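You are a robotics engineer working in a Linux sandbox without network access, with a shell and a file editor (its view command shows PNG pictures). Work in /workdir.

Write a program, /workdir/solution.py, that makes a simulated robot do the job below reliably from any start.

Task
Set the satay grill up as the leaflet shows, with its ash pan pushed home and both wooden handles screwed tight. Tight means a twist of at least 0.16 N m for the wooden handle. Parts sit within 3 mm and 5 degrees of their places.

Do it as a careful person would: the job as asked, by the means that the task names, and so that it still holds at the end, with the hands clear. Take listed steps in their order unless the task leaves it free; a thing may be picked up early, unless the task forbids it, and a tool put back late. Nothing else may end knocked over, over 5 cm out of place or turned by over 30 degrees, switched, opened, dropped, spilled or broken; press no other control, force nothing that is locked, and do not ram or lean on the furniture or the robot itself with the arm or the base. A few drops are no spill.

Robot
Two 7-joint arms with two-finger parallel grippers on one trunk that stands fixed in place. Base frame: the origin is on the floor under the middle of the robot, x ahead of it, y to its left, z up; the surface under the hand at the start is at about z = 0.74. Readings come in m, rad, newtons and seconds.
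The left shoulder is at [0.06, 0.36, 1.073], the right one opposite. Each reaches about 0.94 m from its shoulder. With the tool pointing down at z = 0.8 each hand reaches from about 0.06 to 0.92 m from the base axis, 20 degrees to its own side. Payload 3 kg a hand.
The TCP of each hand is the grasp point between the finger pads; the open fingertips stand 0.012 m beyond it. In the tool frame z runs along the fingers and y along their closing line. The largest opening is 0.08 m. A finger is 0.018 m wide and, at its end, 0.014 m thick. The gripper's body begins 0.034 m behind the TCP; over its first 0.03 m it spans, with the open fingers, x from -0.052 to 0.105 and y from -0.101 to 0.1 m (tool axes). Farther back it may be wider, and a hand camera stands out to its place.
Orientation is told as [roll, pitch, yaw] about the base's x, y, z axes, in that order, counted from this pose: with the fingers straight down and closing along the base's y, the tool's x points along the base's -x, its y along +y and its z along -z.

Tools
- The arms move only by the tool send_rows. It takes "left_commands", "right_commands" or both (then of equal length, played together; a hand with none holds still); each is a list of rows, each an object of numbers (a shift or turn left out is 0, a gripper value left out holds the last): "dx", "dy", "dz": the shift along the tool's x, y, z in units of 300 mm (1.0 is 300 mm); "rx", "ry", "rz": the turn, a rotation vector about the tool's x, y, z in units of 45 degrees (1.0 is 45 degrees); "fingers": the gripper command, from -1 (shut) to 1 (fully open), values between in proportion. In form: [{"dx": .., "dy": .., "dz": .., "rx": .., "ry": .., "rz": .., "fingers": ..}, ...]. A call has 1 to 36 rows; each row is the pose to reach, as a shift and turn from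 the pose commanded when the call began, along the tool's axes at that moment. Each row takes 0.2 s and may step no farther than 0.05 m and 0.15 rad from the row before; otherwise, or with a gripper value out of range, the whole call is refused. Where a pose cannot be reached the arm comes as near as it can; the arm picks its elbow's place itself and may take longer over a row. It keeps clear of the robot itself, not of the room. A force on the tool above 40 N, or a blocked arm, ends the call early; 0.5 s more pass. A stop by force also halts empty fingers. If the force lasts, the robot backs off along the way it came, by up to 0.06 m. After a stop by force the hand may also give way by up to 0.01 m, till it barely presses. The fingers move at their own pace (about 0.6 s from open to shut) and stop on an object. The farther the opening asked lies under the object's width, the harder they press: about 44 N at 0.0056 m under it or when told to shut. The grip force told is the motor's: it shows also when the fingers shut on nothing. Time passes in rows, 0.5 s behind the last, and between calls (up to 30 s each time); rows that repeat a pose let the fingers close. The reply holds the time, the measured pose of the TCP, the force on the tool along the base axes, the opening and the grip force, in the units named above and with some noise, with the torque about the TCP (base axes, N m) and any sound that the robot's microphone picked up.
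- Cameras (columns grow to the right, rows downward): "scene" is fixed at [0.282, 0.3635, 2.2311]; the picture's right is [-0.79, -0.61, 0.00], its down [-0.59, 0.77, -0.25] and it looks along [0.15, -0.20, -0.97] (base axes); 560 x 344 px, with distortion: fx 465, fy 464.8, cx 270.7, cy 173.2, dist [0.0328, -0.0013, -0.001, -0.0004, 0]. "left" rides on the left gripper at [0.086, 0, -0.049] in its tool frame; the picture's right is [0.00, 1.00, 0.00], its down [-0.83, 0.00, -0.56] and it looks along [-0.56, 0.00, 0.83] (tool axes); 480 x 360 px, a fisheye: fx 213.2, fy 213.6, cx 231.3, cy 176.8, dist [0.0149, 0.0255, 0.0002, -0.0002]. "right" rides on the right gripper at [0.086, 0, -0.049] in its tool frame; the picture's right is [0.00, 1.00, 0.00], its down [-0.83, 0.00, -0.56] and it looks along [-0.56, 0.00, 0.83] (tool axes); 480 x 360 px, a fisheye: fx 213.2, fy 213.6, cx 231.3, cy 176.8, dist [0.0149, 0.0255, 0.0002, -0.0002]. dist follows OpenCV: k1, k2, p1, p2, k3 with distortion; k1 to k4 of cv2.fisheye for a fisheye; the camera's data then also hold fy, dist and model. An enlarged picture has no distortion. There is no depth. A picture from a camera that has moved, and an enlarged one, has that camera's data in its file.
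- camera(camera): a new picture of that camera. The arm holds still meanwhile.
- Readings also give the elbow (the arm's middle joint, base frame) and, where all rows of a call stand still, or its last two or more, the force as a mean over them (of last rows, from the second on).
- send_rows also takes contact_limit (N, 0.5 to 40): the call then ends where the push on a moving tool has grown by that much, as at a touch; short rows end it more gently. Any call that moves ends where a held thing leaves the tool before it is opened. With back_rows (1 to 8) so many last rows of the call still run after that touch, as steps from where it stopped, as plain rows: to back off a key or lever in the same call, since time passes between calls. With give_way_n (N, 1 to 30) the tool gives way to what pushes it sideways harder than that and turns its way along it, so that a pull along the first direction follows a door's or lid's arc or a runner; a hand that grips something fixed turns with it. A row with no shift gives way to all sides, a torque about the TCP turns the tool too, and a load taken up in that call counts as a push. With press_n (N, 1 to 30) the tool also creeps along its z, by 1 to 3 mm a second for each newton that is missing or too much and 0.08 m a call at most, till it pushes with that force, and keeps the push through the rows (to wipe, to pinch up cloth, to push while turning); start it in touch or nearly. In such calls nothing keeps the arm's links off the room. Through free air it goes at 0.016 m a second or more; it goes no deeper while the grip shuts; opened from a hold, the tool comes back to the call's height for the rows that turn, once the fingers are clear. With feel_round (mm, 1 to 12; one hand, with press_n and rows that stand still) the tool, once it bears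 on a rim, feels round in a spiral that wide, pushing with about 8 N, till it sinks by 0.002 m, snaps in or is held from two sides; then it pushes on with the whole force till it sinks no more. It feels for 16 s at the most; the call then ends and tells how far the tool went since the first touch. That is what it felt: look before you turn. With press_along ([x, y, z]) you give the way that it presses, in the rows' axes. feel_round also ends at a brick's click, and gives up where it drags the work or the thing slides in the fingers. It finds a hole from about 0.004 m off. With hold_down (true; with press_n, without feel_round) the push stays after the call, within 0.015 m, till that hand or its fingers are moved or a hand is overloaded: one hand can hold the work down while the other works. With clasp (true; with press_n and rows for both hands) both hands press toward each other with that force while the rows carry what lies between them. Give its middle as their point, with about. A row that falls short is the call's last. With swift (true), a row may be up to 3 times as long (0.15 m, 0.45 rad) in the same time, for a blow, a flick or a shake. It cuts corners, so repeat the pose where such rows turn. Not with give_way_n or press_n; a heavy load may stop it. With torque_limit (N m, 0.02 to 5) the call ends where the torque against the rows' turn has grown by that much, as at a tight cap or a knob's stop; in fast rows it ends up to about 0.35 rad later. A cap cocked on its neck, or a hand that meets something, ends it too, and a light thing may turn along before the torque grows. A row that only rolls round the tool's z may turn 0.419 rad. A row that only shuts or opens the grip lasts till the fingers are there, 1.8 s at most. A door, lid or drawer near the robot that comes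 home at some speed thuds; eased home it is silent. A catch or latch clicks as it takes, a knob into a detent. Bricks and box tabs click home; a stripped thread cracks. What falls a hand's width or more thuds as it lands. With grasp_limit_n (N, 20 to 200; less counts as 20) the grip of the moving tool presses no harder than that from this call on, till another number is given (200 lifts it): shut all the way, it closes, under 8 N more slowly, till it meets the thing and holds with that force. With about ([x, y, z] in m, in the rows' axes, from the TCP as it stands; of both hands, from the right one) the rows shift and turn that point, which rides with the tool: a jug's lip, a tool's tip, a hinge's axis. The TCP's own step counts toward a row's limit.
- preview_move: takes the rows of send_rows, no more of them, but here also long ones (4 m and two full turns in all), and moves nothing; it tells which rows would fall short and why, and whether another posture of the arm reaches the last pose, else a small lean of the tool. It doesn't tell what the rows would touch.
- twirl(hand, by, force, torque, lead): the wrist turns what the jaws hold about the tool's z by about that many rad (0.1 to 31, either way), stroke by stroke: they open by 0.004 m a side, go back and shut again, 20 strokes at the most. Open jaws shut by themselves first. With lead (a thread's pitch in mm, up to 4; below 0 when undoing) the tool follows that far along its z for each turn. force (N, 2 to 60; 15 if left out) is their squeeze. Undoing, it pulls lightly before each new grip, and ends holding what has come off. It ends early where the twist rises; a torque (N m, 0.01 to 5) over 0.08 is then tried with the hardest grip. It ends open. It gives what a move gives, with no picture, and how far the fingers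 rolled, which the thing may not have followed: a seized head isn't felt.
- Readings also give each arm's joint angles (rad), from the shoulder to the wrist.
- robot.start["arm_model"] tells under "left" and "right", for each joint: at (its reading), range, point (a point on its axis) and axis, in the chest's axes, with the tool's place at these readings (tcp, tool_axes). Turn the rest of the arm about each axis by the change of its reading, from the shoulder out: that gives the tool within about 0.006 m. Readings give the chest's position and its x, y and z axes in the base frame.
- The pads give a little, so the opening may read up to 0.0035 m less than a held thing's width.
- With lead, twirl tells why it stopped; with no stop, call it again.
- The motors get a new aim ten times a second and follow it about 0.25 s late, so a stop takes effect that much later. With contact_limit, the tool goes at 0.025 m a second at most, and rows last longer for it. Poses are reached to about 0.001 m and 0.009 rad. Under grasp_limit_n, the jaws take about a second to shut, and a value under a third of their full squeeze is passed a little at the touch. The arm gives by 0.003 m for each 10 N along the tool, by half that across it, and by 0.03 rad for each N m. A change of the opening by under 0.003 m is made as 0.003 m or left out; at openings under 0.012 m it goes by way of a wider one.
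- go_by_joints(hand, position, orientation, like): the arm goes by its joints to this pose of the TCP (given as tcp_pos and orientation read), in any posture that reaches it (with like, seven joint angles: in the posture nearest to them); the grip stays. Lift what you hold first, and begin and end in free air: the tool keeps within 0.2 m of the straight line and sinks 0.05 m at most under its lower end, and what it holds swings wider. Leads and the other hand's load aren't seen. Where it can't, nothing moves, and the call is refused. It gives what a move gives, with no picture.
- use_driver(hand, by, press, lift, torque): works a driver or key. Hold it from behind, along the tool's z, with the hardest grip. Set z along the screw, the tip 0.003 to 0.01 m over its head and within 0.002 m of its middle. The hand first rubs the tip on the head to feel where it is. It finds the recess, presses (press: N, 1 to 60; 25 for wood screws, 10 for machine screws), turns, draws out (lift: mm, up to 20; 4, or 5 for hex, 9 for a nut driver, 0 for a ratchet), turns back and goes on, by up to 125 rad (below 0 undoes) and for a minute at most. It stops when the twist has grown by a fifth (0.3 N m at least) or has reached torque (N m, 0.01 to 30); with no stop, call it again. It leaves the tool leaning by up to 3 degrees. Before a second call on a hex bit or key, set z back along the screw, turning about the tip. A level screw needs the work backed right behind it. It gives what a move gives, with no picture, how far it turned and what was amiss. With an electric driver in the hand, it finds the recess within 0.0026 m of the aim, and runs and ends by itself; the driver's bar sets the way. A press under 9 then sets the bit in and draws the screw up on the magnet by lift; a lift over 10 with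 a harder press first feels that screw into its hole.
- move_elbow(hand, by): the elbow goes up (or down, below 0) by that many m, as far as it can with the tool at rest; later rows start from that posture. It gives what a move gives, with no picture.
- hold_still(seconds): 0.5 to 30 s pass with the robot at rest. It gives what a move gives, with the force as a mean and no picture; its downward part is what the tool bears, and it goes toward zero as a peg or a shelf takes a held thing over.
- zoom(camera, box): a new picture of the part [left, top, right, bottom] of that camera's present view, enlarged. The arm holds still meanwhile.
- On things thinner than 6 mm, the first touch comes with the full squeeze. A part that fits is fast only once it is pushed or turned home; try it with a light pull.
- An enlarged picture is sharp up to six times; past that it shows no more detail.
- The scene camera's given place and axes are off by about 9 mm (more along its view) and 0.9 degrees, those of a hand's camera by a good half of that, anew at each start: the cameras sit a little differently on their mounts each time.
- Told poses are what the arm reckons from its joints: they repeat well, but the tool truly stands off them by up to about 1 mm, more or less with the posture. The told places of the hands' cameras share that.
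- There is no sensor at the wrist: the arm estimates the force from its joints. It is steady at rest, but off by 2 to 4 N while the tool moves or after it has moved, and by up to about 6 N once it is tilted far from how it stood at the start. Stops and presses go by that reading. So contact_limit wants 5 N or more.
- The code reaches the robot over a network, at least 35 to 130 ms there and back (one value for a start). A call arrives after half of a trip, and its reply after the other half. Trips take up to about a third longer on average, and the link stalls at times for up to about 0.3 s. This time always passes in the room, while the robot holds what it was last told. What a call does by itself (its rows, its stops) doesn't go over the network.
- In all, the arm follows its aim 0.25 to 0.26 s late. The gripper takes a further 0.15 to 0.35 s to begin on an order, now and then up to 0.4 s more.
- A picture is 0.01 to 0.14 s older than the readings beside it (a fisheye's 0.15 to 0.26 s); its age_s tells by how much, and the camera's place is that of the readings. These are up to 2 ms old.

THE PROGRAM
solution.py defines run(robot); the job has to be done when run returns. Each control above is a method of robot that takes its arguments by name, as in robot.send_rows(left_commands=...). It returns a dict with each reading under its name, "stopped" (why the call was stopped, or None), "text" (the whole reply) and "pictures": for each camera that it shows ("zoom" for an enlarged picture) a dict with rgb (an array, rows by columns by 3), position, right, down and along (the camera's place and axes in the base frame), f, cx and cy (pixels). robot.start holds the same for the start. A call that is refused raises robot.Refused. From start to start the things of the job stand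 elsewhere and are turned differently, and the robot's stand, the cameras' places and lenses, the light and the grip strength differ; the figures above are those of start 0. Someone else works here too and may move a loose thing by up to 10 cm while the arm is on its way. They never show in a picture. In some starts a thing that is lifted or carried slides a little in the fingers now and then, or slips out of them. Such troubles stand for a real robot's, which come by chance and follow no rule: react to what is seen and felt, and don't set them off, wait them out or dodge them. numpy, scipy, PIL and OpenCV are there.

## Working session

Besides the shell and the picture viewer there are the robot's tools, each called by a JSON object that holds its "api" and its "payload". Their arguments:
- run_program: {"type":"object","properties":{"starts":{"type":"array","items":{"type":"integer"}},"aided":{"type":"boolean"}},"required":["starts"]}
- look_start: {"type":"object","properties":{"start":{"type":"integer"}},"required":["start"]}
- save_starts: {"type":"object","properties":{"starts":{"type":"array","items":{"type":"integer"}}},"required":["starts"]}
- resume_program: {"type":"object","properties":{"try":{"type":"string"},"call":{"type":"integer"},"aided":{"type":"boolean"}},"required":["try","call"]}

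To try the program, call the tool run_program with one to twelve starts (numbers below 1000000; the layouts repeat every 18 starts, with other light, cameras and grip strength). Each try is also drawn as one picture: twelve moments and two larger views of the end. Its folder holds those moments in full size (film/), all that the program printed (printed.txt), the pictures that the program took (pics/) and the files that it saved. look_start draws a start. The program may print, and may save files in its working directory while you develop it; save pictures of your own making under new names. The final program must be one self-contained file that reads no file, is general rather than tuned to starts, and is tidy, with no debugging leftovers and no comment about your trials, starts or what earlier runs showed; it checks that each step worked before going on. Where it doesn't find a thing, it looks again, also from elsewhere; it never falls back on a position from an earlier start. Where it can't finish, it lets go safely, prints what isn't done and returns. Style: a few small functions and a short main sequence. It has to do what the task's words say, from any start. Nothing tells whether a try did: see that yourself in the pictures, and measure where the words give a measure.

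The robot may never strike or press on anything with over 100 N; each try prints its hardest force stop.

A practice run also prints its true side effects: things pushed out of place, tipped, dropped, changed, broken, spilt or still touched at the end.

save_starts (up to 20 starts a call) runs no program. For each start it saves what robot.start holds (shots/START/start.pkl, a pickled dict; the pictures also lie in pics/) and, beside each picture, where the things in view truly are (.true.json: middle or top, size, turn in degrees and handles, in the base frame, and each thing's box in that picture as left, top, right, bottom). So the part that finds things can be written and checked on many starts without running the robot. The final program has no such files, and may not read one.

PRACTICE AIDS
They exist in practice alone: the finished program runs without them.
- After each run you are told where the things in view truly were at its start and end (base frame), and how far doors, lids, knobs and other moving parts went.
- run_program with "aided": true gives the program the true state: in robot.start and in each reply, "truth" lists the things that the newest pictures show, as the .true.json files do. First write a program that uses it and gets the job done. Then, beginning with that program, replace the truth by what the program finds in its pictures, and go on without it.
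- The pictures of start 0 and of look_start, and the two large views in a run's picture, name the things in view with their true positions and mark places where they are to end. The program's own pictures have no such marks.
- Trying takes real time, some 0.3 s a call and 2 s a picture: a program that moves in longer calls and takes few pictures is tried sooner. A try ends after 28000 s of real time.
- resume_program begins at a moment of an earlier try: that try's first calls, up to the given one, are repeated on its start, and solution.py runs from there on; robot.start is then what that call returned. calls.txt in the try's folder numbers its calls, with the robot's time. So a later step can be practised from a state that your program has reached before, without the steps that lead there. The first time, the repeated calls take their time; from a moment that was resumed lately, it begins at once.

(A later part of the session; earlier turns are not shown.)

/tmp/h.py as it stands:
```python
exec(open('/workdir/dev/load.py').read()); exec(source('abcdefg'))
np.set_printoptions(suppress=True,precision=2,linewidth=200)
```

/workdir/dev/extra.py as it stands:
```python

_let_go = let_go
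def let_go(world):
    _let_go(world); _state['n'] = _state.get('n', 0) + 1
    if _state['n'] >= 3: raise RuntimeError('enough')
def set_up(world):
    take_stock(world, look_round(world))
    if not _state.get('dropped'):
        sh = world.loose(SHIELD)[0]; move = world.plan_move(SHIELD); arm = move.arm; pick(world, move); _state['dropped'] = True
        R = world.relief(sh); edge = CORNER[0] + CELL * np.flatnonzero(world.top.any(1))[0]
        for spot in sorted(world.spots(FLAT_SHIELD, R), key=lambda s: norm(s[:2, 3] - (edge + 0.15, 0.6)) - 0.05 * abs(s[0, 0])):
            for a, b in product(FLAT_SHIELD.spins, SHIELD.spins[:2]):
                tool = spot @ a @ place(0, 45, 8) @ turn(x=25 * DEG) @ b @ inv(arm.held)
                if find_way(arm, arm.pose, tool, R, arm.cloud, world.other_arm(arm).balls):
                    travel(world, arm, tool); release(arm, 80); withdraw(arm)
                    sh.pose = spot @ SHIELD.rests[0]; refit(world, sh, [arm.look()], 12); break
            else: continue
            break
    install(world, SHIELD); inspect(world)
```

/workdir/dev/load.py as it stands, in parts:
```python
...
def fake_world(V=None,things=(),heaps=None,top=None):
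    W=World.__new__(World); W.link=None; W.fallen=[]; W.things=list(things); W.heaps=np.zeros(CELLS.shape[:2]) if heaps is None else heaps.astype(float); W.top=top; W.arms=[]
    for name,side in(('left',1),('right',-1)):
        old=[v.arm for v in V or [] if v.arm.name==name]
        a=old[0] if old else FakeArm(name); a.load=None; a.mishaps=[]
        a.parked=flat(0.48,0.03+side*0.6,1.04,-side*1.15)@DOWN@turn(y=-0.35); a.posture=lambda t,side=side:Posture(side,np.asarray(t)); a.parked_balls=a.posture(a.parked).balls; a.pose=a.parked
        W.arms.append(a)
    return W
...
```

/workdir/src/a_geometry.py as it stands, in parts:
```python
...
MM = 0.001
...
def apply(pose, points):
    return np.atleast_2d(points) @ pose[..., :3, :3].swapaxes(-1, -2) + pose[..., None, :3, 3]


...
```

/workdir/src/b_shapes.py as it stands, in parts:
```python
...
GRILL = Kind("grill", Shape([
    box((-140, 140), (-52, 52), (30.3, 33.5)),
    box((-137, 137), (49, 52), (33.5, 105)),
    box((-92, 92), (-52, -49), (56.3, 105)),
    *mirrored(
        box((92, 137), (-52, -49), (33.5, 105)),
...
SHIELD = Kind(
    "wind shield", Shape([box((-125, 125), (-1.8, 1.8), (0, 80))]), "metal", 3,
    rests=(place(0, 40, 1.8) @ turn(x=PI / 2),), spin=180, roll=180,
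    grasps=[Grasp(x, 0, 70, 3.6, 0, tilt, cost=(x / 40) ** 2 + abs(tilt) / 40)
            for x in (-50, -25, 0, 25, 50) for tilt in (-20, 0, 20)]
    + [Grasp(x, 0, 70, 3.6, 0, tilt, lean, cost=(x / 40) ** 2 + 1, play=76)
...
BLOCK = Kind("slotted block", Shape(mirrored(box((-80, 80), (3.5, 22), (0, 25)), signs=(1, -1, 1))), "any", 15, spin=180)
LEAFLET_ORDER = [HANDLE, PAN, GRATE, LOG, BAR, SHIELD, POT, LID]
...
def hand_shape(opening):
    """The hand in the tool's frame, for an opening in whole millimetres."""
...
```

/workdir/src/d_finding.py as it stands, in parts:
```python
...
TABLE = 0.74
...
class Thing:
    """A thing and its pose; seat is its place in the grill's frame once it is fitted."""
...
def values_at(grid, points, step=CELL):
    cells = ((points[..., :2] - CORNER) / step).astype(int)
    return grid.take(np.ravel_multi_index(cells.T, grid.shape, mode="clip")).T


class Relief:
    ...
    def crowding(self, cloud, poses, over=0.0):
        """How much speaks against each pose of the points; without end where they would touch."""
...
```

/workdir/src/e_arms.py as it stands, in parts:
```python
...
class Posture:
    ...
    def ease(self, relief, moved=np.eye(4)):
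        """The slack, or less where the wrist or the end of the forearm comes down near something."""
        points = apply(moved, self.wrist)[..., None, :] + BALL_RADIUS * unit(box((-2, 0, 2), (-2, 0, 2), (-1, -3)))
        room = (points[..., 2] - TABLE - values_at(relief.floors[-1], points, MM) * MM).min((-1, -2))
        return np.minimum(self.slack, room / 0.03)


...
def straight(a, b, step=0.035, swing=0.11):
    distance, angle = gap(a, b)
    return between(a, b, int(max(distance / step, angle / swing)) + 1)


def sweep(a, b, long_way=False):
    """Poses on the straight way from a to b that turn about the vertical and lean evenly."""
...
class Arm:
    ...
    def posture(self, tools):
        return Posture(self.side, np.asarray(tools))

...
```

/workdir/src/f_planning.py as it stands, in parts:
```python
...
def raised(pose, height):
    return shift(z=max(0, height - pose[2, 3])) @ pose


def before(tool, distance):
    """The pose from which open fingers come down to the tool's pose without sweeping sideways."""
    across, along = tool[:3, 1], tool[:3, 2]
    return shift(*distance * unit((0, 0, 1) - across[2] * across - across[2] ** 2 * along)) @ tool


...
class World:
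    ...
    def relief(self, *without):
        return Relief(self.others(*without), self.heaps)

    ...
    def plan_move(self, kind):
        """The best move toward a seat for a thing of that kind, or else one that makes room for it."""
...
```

```bash
cd /workdir && ls runs/028_start53/*.pkl; cat /tmp/u3.py | head -20; grep -n "def fake_world" -A14 dev/load.py; cat > /tmp/v6.py <<'EOF'
__name__='x'; exec(open('/tmp/t9.py').read())
K={k.name:k for k in LEAFLET_ORDER+[GRILL,BLOCK]}
def state(path):
    d=pickle.load(open(path,'rb')); return fake_world(None,[Thing(K[n],p,None if k is None else K[n].seats[k]) for n,p,k in d['things']],d['heaps'].astype(float),d['top'])
if sys.argv[0].endswith('v6.py'):
    W=state('/workdir/runs/028_start53/state138.pkl'); m=W.plan_move(SHIELD); a=m.arm; T=before(m.start@m.grasp.taking,0.06); R=W.relief(); H=hand_shape(80).cloud
    print(T.round(3)); print('crowd',R.crowding(H,T),R.crowding(H,m.start@m.grasp.taking),W.relief(m.thing).crowding(H,m.start@m.grasp.taking))
    P=apply(T,H); fl=values_at(R.floors[0],P,MM); d=(P[:,2]-TABLE)/MM-fl; print(P[d.argmin()],d.min(),fl[d.argmin()],H[d.argmin()])
    for lw in (False,True):
        b=raised(T,TABLE+0.15); path=[*sweep(a.parked,b,lw),*straight(b,T)]; po=a.posture(path); print(abs(np.diff(po.joints,axis=0)).max(),po.slack.round(1),po.ease(R).round(1))
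EOF
python /tmp/v6.py
```

```text
runs/028_start53/fits.pkl
runs/028_start53/state029.pkl
runs/028_start53/state053.pkl
runs/028_start53/state082.pkl
runs/028_start53/state105.pkl
runs/028_start53/state110.pkl
runs/028_start53/state138.pkl
runs/028_start53/truths.pkl
exec(open('/tmp/h.py').read())
K={k.name:k for k in LEAFLET_ORDER+[GRILL,BLOCK]}
def world_at(run,call):
    st=pickle.load(open(f'runs/{run}/state{call:03d}.pkl','rb'))
    return fake_world(None,[Thing(K[n],p,None if k is None else K[n].seats[k]) for n,p,k in st['things']],st['heaps'],st['top'])
if __name__=='__main__':
  for c in (563,626,658):
    W=world_at('023_start84',c); pot=W.loose(POT)[0]; rel=W.relief(pot)
    st=W.holds(POT,[pot.pose],rel,taking=True); print(c,pot.pose[:3,:3].round(2).tolist(),np.isfinite(st).sum(),st.min((1,2)),[t.kind.name for t in W.strays()])
    m=W.plan_move(POT); print(m and (m.arm.name,m.end[:3,3],m.seat))
  for c in (98,186):
    W=world_at('023_start73',c); print([(t.kind.name,apply(inv(W.grill.pose),t.middle)[0]/MM) for t in W.loose(HANDLE)],[t.kind.name for t in W.strays()],W.grill.pose[:2,3],yaw_of(W.grill.pose)/DEG)
    car,hem=plan_grill(W); print(len(car),[t.kind.name for t in hem])
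    m=W.plan_move(HANDLE); print(m and (m.thing.kind.name,m.arm.name,m.end[:3,3],m.seat))
  sheet([draw_world(W)],'pics/u3.png',1,False)
121:def fake_world(V=None,things=(),heaps=None,top=None):
122-    W=World.__new__(World); W.link=None; W.fallen=[]; W.things=list(things); W.heaps=np.zeros(CELLS.shape[:2]) if heaps is None else heaps.astype(float); W.top=top; W.arms=[]
123-    for name,side in(('left',1),('right',-1)):
124-        old=[v.arm for v in V or [] if v.arm.name==name]
125-        a=old[0] if old else FakeArm(name); a.load=None; a.mishaps=[]
126-        a.parked=flat(0.48,0.03+side*0.6,1.04,-side*1.15)@DOWN@turn(y=-0.35); a.posture=lambda t,side=side:Posture(side,np.asarray(t)); a.parked_balls=a.posture(a.parked).balls; a.pose=a.parked
127-        W.arms.append(a)
128-    return W
129-def state_of(run,call,after=False):
130-    d=f'/workdir/runs/{run}'; S=sorted(glob.glob(d+'/state*.pkl'),key=lambda p:int(p.split('state')[-1][:-4])); n=lambda p:int(p.split('state')[-1][:-4])
131-    return pickle.load(open([p for p in S if n(p)>call][0] if after else ([p for p in S if n(p)<=call] or S[:1])[-1],'rb'))
132-def with_stand(W):
133-    grown=cv2.dilate(W.top,disc(3)); W.heaps=np.where(STAND,15,W.heaps.clip(0)-PIT*(grown.cumsum(0)==0)*grown.any(0)); return W
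[[-0.511 -0.234  0.827  0.241]
 [-0.851  0.273 -0.448  0.766]
 [-0.121 -0.933 -0.339  0.79 ]
 [ 0.     0.     0.     1.   ]]
crowd [inf] [inf] [0.3]
[0.15892469 0.85538947 0.72681313] -16.1868693126288 3 [-0.02694737  0.10273684 -0.08668421]
0.0883470271644532 [1. 1. 1. 1. 1. 1. 1. 1. 1. 1. 1. 1. 1. 1. 1. 1. 1. 1. 1. 1. 1. 1. 1. 1.
 1. 1.] [1. 1. 1. 1. 1. 1. 1. 1. 1. 1. 1. 1. 1. 1. 1. 1. 1. 1. 1. 1. 1. 1. 1. 1.
 1. 1.]
6.1300175337617295 [ 1.   1.   1.   1.   1.   1.   1.   1.   1.   1.   1.   1.   1.   1.
  0.9  0.7  0.6  0.4  0.3  0.1 -0.1 -0.3 -0.6 -0.6 -0.3 -0.2 -0.8 -0.5
 -0.4 -0.3  0.1  0.6  1.   1.   1.   1.   1.   1.   1.   1.   1.   1.
  1. ] [ 1.   1.   1.   1.   1.   1.   1.   1.   1.   1.   1.   1.   1.   1.
  0.9  0.7  0.6  0.4  0.3  0.1 -0.1 -0.3 -0.6 -0.6 -0.3 -0.2 -0.8 -0.5
 -0.4 -0.3  0.1  0.6  1.   1.   1.   1.   1.   1.   1.   1.   1.   1.
  1. ]
```

```bash
cd /workdir && ls src dev && wc -l src/* && cat mk.sh && cat src/a_*.py src/b_*.py
```

```text
dev:
abort2.py
body_survey.py
cal.pkl
cal2.pkl
cal3.pkl
dims.py
dims2.py
dims3.py
dims4.py
droptest.py
extra.py
he.npy
he2.npy
lay.py
load.py
log.py
m1.py
m2.py
refine.py
show0.py
shuffle.py
t_col.py
t_ik.py
tri.py
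world0.pkl
world1.pkl
world10.pkl
world11.pkl
world12.pkl
world13.pkl
world14.pkl
world15.pkl
world16.pkl
world17.pkl
world2.pkl
world3.pkl
world4.pkl
world5.pkl
world6.pkl
world7.pkl
world8.pkl
world9.pkl

src:
a_geometry.py
b_shapes.py
c_vision.py
d_finding.py
e_arms.py
f_planning.py
g_steps.py
h_main.py
  169 src/a_geometry.py
  160 src/b_shapes.py
  152 src/c_vision.py
  319 src/d_finding.py
  201 src/e_arms.py
  428 src/f_planning.py
  366 src/g_steps.py
   21 src/h_main.py
 1816 total
#!/bin/bash
# mk.sh ["{start: (try, call[, 1])}"] : development build;  mk.sh final : clean build
cd /workdir
cat src/[a-h]_*.py > solution.py
if [ "$1" = final ]; then exit; fi
if [ -n "$1" ]; then echo "import os; RESUME = $1[int(os.getcwd().split('start')[-1])]" >> solution.py; else echo "RESUME = None" >> solution.py; fi
cat dev/log.py >> solution.py
[ -f dev/extra.py ] && cat dev/extra.py >> solution.py
python -m py_compile solution.py
"""Sets the satay grill up as its leaflet shows.

Every part is known by its shape. The hand cameras find the parts and fit these shapes to
the edges in their pictures; a planner then picks a hand and a grasp that are in reach and
clear of everything else. Poses are 4x4 matrices in the base frame; lengths are in metres,
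except in the shape tables, which are in millimetres.
"""
from contextlib import suppress
from dataclasses import dataclass
from functools import cache
from itertools import cycle, islice, product

import cv2
import numpy as np
from numpy.linalg import inv, norm
from scipy.ndimage import gaussian_filter1d
from scipy.sparse.csgraph import dijkstra
from scipy.spatial import ConvexHull
from scipy.spatial.distance import cdist
from scipy.spatial.transform import Rotation

PI = np.pi
MM = 0.001
DEG = PI / 180
MM_AND_DEG = np.repeat([MM, DEG], 3)


class Trouble(Exception):
    """A step did not go as planned."""


# ---------------------------------------------------------------- poses and shapes

def shift(x=0.0, y=0.0, z=0.0):
    pose = np.eye(4)
    pose[:3, 3] = x, y, z
    return pose


def turn(x=0.0, y=0.0, z=0.0):
    pose = np.eye(4)
    pose[:3, :3] = Rotation.from_rotvec([x, y, z]).as_matrix()
    return pose


def flat(x, y, z, yaw):
    return shift(x, y, z) @ turn(z=yaw)


def nudge(twist):
    return shift(*twist[:3]) @ turn(*twist[3:])


def twist_of(pose):
    return np.r_[pose[:3, 3], Rotation.from_matrix(pose[:3, :3]).as_rotvec()]


def yaw_of(pose):
    return np.arctan2(pose[1, 0], pose[0, 0])


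def apply(pose, points):
    return np.atleast_2d(points) @ pose[..., :3, :3].swapaxes(-1, -2) + pose[..., None, :3, 3]


def dot(a, b):
    return (a * b).sum(-1, keepdims=True)


def unit(vectors):
    return vectors / (norm(vectors, axis=-1, keepdims=True) + 1e-9)


def gap(a, b):
    """The distance and the angle between two poses."""
    twist = twist_of(inv(a) @ b)
    return norm(twist[:3]), norm(twist[3:])


def between(a, b, count):
    """Poses at even steps on the straight way from a to b, with b as the last."""
    twist = twist_of(inv(a) @ b)
    return [a @ nudge(twist * i / count) for i in range(1, count + 1)]


def box(xs, ys, zs):
    return np.array(list(product(xs, ys, zs)), float)


def prism(xs, outline):
    return np.array([(x, y, z) for x in xs for y, z in outline], float)


def lathe(*profile, sides=range(32)):
    angles = np.array(sides) * PI / 16
    return np.array([(r * np.cos(a), r * np.sin(a), z) for r, z in profile for a in angles])


def tube(*section):
    return [lathe(*section, sides=(i, i + 1)) for i in range(32)]


def mirrored(*solids, signs=(-1, 1, 1)):
    return [*solids, *(solid * signs for solid in solids)]


class Shape:
    """Convex solids, with sample points along their edges and all over their faces."""

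    def __init__(self, solids, step=4):
        self.solids = [solid * MM for solid in solids]
        hulls = [ConvexHull(solid) for solid in self.solids]
        planes = [np.unique(hull.equations.round(7), axis=0) for hull in hulls]
        self.planes = np.vstack(planes)
        self.firsts = np.cumsum([0] + [len(p) for p in planes[:-1]])
        edges = np.array([edge for hull in hulls for edge in self.edges(hull, step * MM)])
        points, _, one, two = edges.transpose(1, 0, 2)
        bare = np.ones(len(edges), bool)
        for a, b in ((one, two), (two, one)):
            inward = a * (a * b).sum(1, keepdims=True) - b
            inward /= norm(inward, axis=1, keepdims=True)
            bare &= self.distance(points + 0.2 * MM * (inward + a / 2)) > 0
        self.points, self.tangents, self.one, self.two = edges[bare].transpose(1, 0, 2)
        skin = np.vstack([self.points] + [self.skin(hull) for hull in hulls])
        self.cloud = skin[np.unique((skin / (6 * MM)).round(), axis=0, return_index=True)[1]]
        self.sketch = self.cloud[np.linspace(0, len(self.cloud) - 1, 160).astype(int)]
        self.middle = (skin.min(0) + skin.max(0)) / 2
        self.radius = norm(skin - self.middle, axis=1).max()

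    @staticmethod
    def edges(hull, step):
        normals = hull.equations[:, :3]
        for i, j in ((i, j) for i, others in enumerate(hull.neighbors) for j in others if i < j):
            if normals[i] @ normals[j] < 0.9999:
                a, b = hull.points[np.intersect1d(hull.simplices[i], hull.simplices[j])]
                count = max(1, round(norm(b - a) / step))
                for t in (np.arange(count) + 0.5) / count:
                    yield a + t * (b - a), (b - a) / norm(b - a), normals[i], normals[j]

    @staticmethod
    def skin(hull):
        points = [hull.points]
        for corners in hull.points[hull.simplices]:
            count = int(norm(corners - corners[[1, 2, 0]], axis=1).max() / (6 * MM)) + 1
            i, j = np.triu_indices(count + 1)
            points.append(np.c_[i, j - i, count - j] @ corners / count)
        return np.vstack(points)

    def distance(self, points):
        """How far at least each point lies outside the shape (below 0: inside)."""
        heights = points @ self.planes[:, :3].T + self.planes[:, 3]
        return np.maximum.reduceat(heights, self.firsts, axis=1).min(1)

    def hides(self, points, eye, margin=0.0):
        """Whether the shape, grown by the margin, lies between each point and the eye."""
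        here = points @ self.planes[:, :3].T + self.planes[:, 3] - margin
        rate = (eye - points) @ self.planes[:, :3].T + 1e-12
        enter = np.maximum.reduceat(np.where(rate < 0, -here / rate, 0), self.firsts, axis=1)
        leave = np.minimum.reduceat(np.where(rate > 0, -here / rate, 2), self.firsts, axis=1)
        return ((enter.clip(0) < leave) & (leave < 1)).any(1)

    def outline(self, eye):
        """The indices of the edge points that show from the eye."""
        one, two = (((eye - self.points) * n).sum(1) > 0 for n in (self.one, self.two))
        sharp = (self.one * self.two).sum(1) < 0.8
        shown = np.flatnonzero((one != two) | (one & sharp))
        lifted = self.points + 0.1 * MM * (self.one + self.two)
        return shown[~self.hides(lifted[shown], eye)]



# ---------------------------------------------------------------- the parts and the hand

DOWN = turn(y=PI)


def place(x, y, z, yaw=0):
    return flat(x * MM, y * MM, z * MM, yaw * DEG)


class Grasp:
    """The tool's pose in a thing's frame, in mm and degrees: fingers down and closing along y,
    then turned by the yaw, tilted so that the hand's camera rises, and rolled. The thing is that wide
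    between the fingers. With a lean they come askew, and the thing rights itself in their grip.
    A grasp that is not for fitting only serves to put the thing elsewhere."""

    def __init__(self, x, y, z, width, yaw=0, tilt=0, lean=0, cost=0.0, play=9, roll=0, fitting=True):
        self.pose = place(x, y, z, yaw) @ DOWN @ turn(y=tilt * DEG) @ turn(x=roll * DEG)
        self.taking = turn(x=lean * DEG) @ self.pose
        self.width, self.opening, self.cost, self.fitting = width, max(round(width) + play, 14), cost, fitting


@dataclass(eq=False)
class Kind:
    """A kind of thing. Lengths are in mm and angles in degrees."""
    name: str
    shape: Shape
    colour: str                 # the stuff that it shows from all sides
    height: float               # ... at this height over the table
    rests: tuple = (shift(),)   # how it may rest on the table
    spin: int = 360             # after how much of a turn about its own z it is the same; 30 or less: round
    roll: int = 360             # ... and about its own x
    grasps: tuple = ()
    seats: tuple = ()           # its places in the grill's frame
    entry: tuple = (0, 0, 25)   # from where it goes straight into its place

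    def turned(self, *rotation):
        return shift(*self.shape.middle) @ turn(*rotation) @ shift(*-self.shape.middle)

    @property
    def spins(self):
        """The turns that make no difference to where it is gripped."""
        flips = [shift()] + [self.turned(PI)] * (self.roll == 180)
        return np.array([flip @ turn(z=angle * DEG) for flip in flips for angle in range(0, 360, self.spin)])

    def period_on(self, rest):
        """After how much of a turn on the table it looks the same, resting like that."""
        if abs(rest[2, 2]) < 0.9:
            return 180 if self.roll == 180 else 360
        return self.spin if self.spin > 30 else 1

    def upright(self, pose):
        """Of the poses that look the same, the one with y most level and z highest."""
        axis, step = ((0, 0, DEG), 1) if self.spin <= 30 else ((DEG, 0, 0), self.roll)
        same = [pose @ self.turned(*np.multiply(axis, angle)) for angle in range(0, 360, step)]
        return max(same, key=lambda other: other[2, 2] - abs(other[2, 1]))


def tooth(a, b):
    return prism((137, 140), [(a, 105), (a, 113), (a + 3, 117), (b - 3, 117), (b, 113), (b, 105)])


# x runs along the grill, y from the ash pan's slot to the clips of the wind shield.
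GRILL = Kind("grill", Shape([
    box((-140, 140), (-52, 52), (30.3, 33.5)),
    box((-137, 137), (49, 52), (33.5, 105)),
    box((-92, 92), (-52, -49), (56.3, 105)),
    *mirrored(
        box((92, 137), (-52, -49), (33.5, 105)),
        box((137, 140), (-52, 52), (33.5, 105)),
        tooth(-52, -36), tooth(-24, 24), tooth(36, 52),
        box((92, 95), (-49, 49), (33.5, 60.7)),
        box((129.5, 137), (-49, 49), (57, 60.7)),
        box((140, 212), (-14, 14), (76.5, 80)),
        lathe((4, 80), (4, 92.8), (3, 94), sides=range(0, 32, 2)) + (197, 0, 0),
        box((118, 136), (37, 50.7), (0, 30.3)),
        box((118, 136), (-50.7, -37), (0, 30.3)),
        box((108, 130), (52, 60.4), (73, 76)),
        box((127.5, 130), (52, 58), (76, 100)),
        prism((108, 130), [(58, 76), (60.4, 76), (60.4, 106), (58, 100)])),
    box((118, 140), (-60, -52), (54.2, 57.4)),
    lathe((31.1, 54.2), (31.1, 57.4)) + (138, -88, 0),
    *(wall + (138, -88, 0) for wall in tube((27, 57.4), (28.3, 72), (31.1, 72), (31.1, 57.4)))]),
    "metal", 75)
RING = place(138, -88, 57.4)
HANDLE = Kind(
    "wooden handle", Shape([lathe((12, 0), (12, 18)), lathe((12, 18), (16, 24), (16, 46), (12.7, 52))], 2),
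    "wood", 16, rests=(place(-26.5, 0, 16) @ turn(y=PI / 2), shift()), spin=30,
    grasps=[Grasp(0, 0, 38, 32)]
    + [Grasp(3 * side, 0, 35, 32, 0, side * tilt, cost=tilt / 200, fitting=False)
       for side in (-1, 1) for tilt in (60, 75, 90, 105, 120)]
    + [Grasp(0, 5 * side, 26, 52, cost=2, roll=side * 90, fitting=False) for side in (-1, 1)],
    seats=[place(x, 0, 80) for x in (197, -197)], entry=(0, 0, 24))
PAN = Kind(
    "ash pan", Shape([box((-97.8, 97.8), (-2.5, 0), (0, 24.5)), box((-14, 14), (-28.2, -2.5), (2.5, 22)),
                      box((-88.2, 88.2), (0, 93.5), (0, 2.5)), *mirrored(box((85.7, 88.2), (2.5, 91), (2.5, 17))),
                      *(box((-88.2, 88.2), (y, y + 2.5), (2.5, 17)) for y in (0, 91))]),
    "metal", 14, grasps=[Grasp(0, -19, 19, 28, 90, -28), Grasp(0, -19, 19, 28, -90, 28)],
    seats=[place(0, -52, 33.5)], entry=(0, -106, 3))
GRATE = Kind(
    "fire grate", Shape([box((-134, 134), (-46.5, 46.5), (0, 3)), box((-4, 4), (-23.2, 23.2), (3, 33.2)),
                         *mirrored(*(box((25, 117), (y - 1.5, y + 1.5), (3, 11.3)) for y in (18, -18)))]),
    "dark", 4, spin=180, grasps=[Grasp(0, 0, 23, 8, 90), Grasp(0, 0, 25, 8, 90, 15, cost=1)],
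    seats=[place(0, 0, 61.2)], entry=(0, 0, 65))
LOG = Kind(
    "charcoal log", Shape([prism((-50, 50), [(-9.8, 0), (9.8, 0), (19.6, 17), (9.8, 34), (-9.8, 34), (-19.6, 17)])], 3),
    "dark", 17, spin=180, roll=60,
    grasps=[Grasp(x, 0, 24.5, 39, 0, tilt, cost=(abs(x) + abs(tilt)) / 30, play=6)
            for x in (-20, 0, 20) for tilt in (-15, 0, 15)],
    seats=[place(x, 0, 64.8) for x in (71, -71)], entry=(0, 0, 52))
BAR = Kind(
    "skewer bar", Shape([box((-144.5, 144.5), (-4.8, 4.8), (4, 13.6)), *mirrored(box((144.5, 153), (-8.8, 8.8), (0, 17.6)))]),
    "metal", 11, spin=180, roll=90,
    grasps=[Grasp(x, 0, 19.5 + abs(tilt) / 8 + abs(lean) / 20, 10, 0, tilt, lean,
                  cost=(x / 45) ** 2 + (abs(tilt) + 2 * abs(lean)) / 12, fitting=abs(x) < 90)
            for x in (-90, -50, -25, 0, 25, 50, 90) for tilt in (-20, 0, 20) for lean in (-10, 0, 10)],
    seats=[place(0, y, 101.2) for y in (30, -30)], entry=(0, 0, 24))
SHIELD = Kind(
    "wind shield", Shape([box((-125, 125), (-1.8, 1.8), (0, 80))]), "metal", 3,
    rests=(place(0, 40, 1.8) @ turn(x=PI / 2),), spin=180, roll=180,
    grasps=[Grasp(x, 0, 70, 3.6, 0, tilt, cost=(x / 40) ** 2 + abs(tilt) / 40)
            for x in (-50, -25, 0, 25, 50) for tilt in (-20, 0, 20)]
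    + [Grasp(x, 0, 70, 3.6, 0, tilt, lean, cost=(x / 40) ** 2 + 1, play=76)
       for x in (-70, -55, 55, 70) for tilt in (-20, 0, 20) for lean in (-22, 22)],
    seats=[place(0, 55, 76)], entry=(0, 1.8, 40))
FLAT_SHIELD = Kind(
    "wind shield", Shape([box((-125, 125), (-40, 40), (0, 3.6))]), "metal", 3, spin=180,
    grasps=[Grasp(x, 0, 15.6 + abs(tilt) / 9, 71, yaw, tilt, cost=(x + abs(tilt)) / 30)
            for x in (30, 65) for yaw in (90, -90) for tilt in (-25, 0, 25)])
POT = Kind(
    "basting pot", Shape([lathe((26, 0), (26, 43)), *tube((23.5, 43), (23.5, 48), (26, 48), (26, 43))]),
    "blue", 32, rests=(shift(), place(-24, 0, 26) @ turn(y=PI / 2)), spin=15,
    grasps=[Grasp(0, 0, 35, 52, 0, tilt, cost=abs(tilt) / 40) for tilt in (-20, 0, 20)]
    + [Grasp(0, 0, 29, 52, 0, side * tilt, cost=3) for side in (-1, 1) for tilt in (30, 45, 60, 90, 120)], seats=[RING])
MOUTH = place(0, 0, 48)
LID = Kind(
    "pot lid", Shape([lathe((19, 0), (21, 7)), lathe((26.3, 7), (26.3, 10)), lathe((7.9, 10), (7.9, 28), (6, 30))], 3),
    "blue", 9, spin=15,
    grasps=[Grasp(0, 0, 25 + abs(tilt) / 8, 16, 0, tilt, cost=abs(tilt) / 20) for tilt in (-20, 0, 20)]
    + [Grasp(side * 9, 0, 20, 16, 0, side * 90, cost=3) for side in (-1, 1)],
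    seats=[RING @ place(0, 0, 41)], entry=(0, 0, 18))
BLOCK = Kind("slotted block", Shape(mirrored(box((-80, 80), (3.5, 22), (0, 25)), signs=(1, -1, 1))), "any", 15, spin=180)
LEAFLET_ORDER = [HANDLE, PAN, GRATE, LOG, BAR, SHIELD, POT, LID]
FINGERTIPS = Shape(mirrored(prism((40.5, 49.4), [(9.1, -5.6), (9.1, 9.3), (-9.1, 12.8), (-9.1, -5.6)])[:, [1, 0, 2]],
                            signs=(1, -1, 1)), 2)


@cache
def hand_shape(opening):
    """The hand in the tool's frame, for an opening in whole millimetres."""
    y = opening / 2
    finger = [box((-9.5, 9.5), (y, y + 15), (-7, 12)),
              np.vstack([box((-9.5, 9.5), (y + 8, y + 15), (-7,)), box((-11, 11), (y + 15, y + 26), (-23, -34))])]
    return Shape([
        *mirrored(*finger, signs=(1, -1, 1)),
        np.vstack([box((-20, 20), (-101, 101), (-34,)), box((-32, 32), (-104, 104), (-125,))]),
        box((-55, -28), (-18, 18), (-83, -44)),
        prism((-17, 17), [(25, -85), (25, -98), (92, -84), (110, -69), (95, -45)])[:, [1, 0, 2]],
        lathe((50, -100), (50, -300), sides=range(0, 32, 4))], 8)
```

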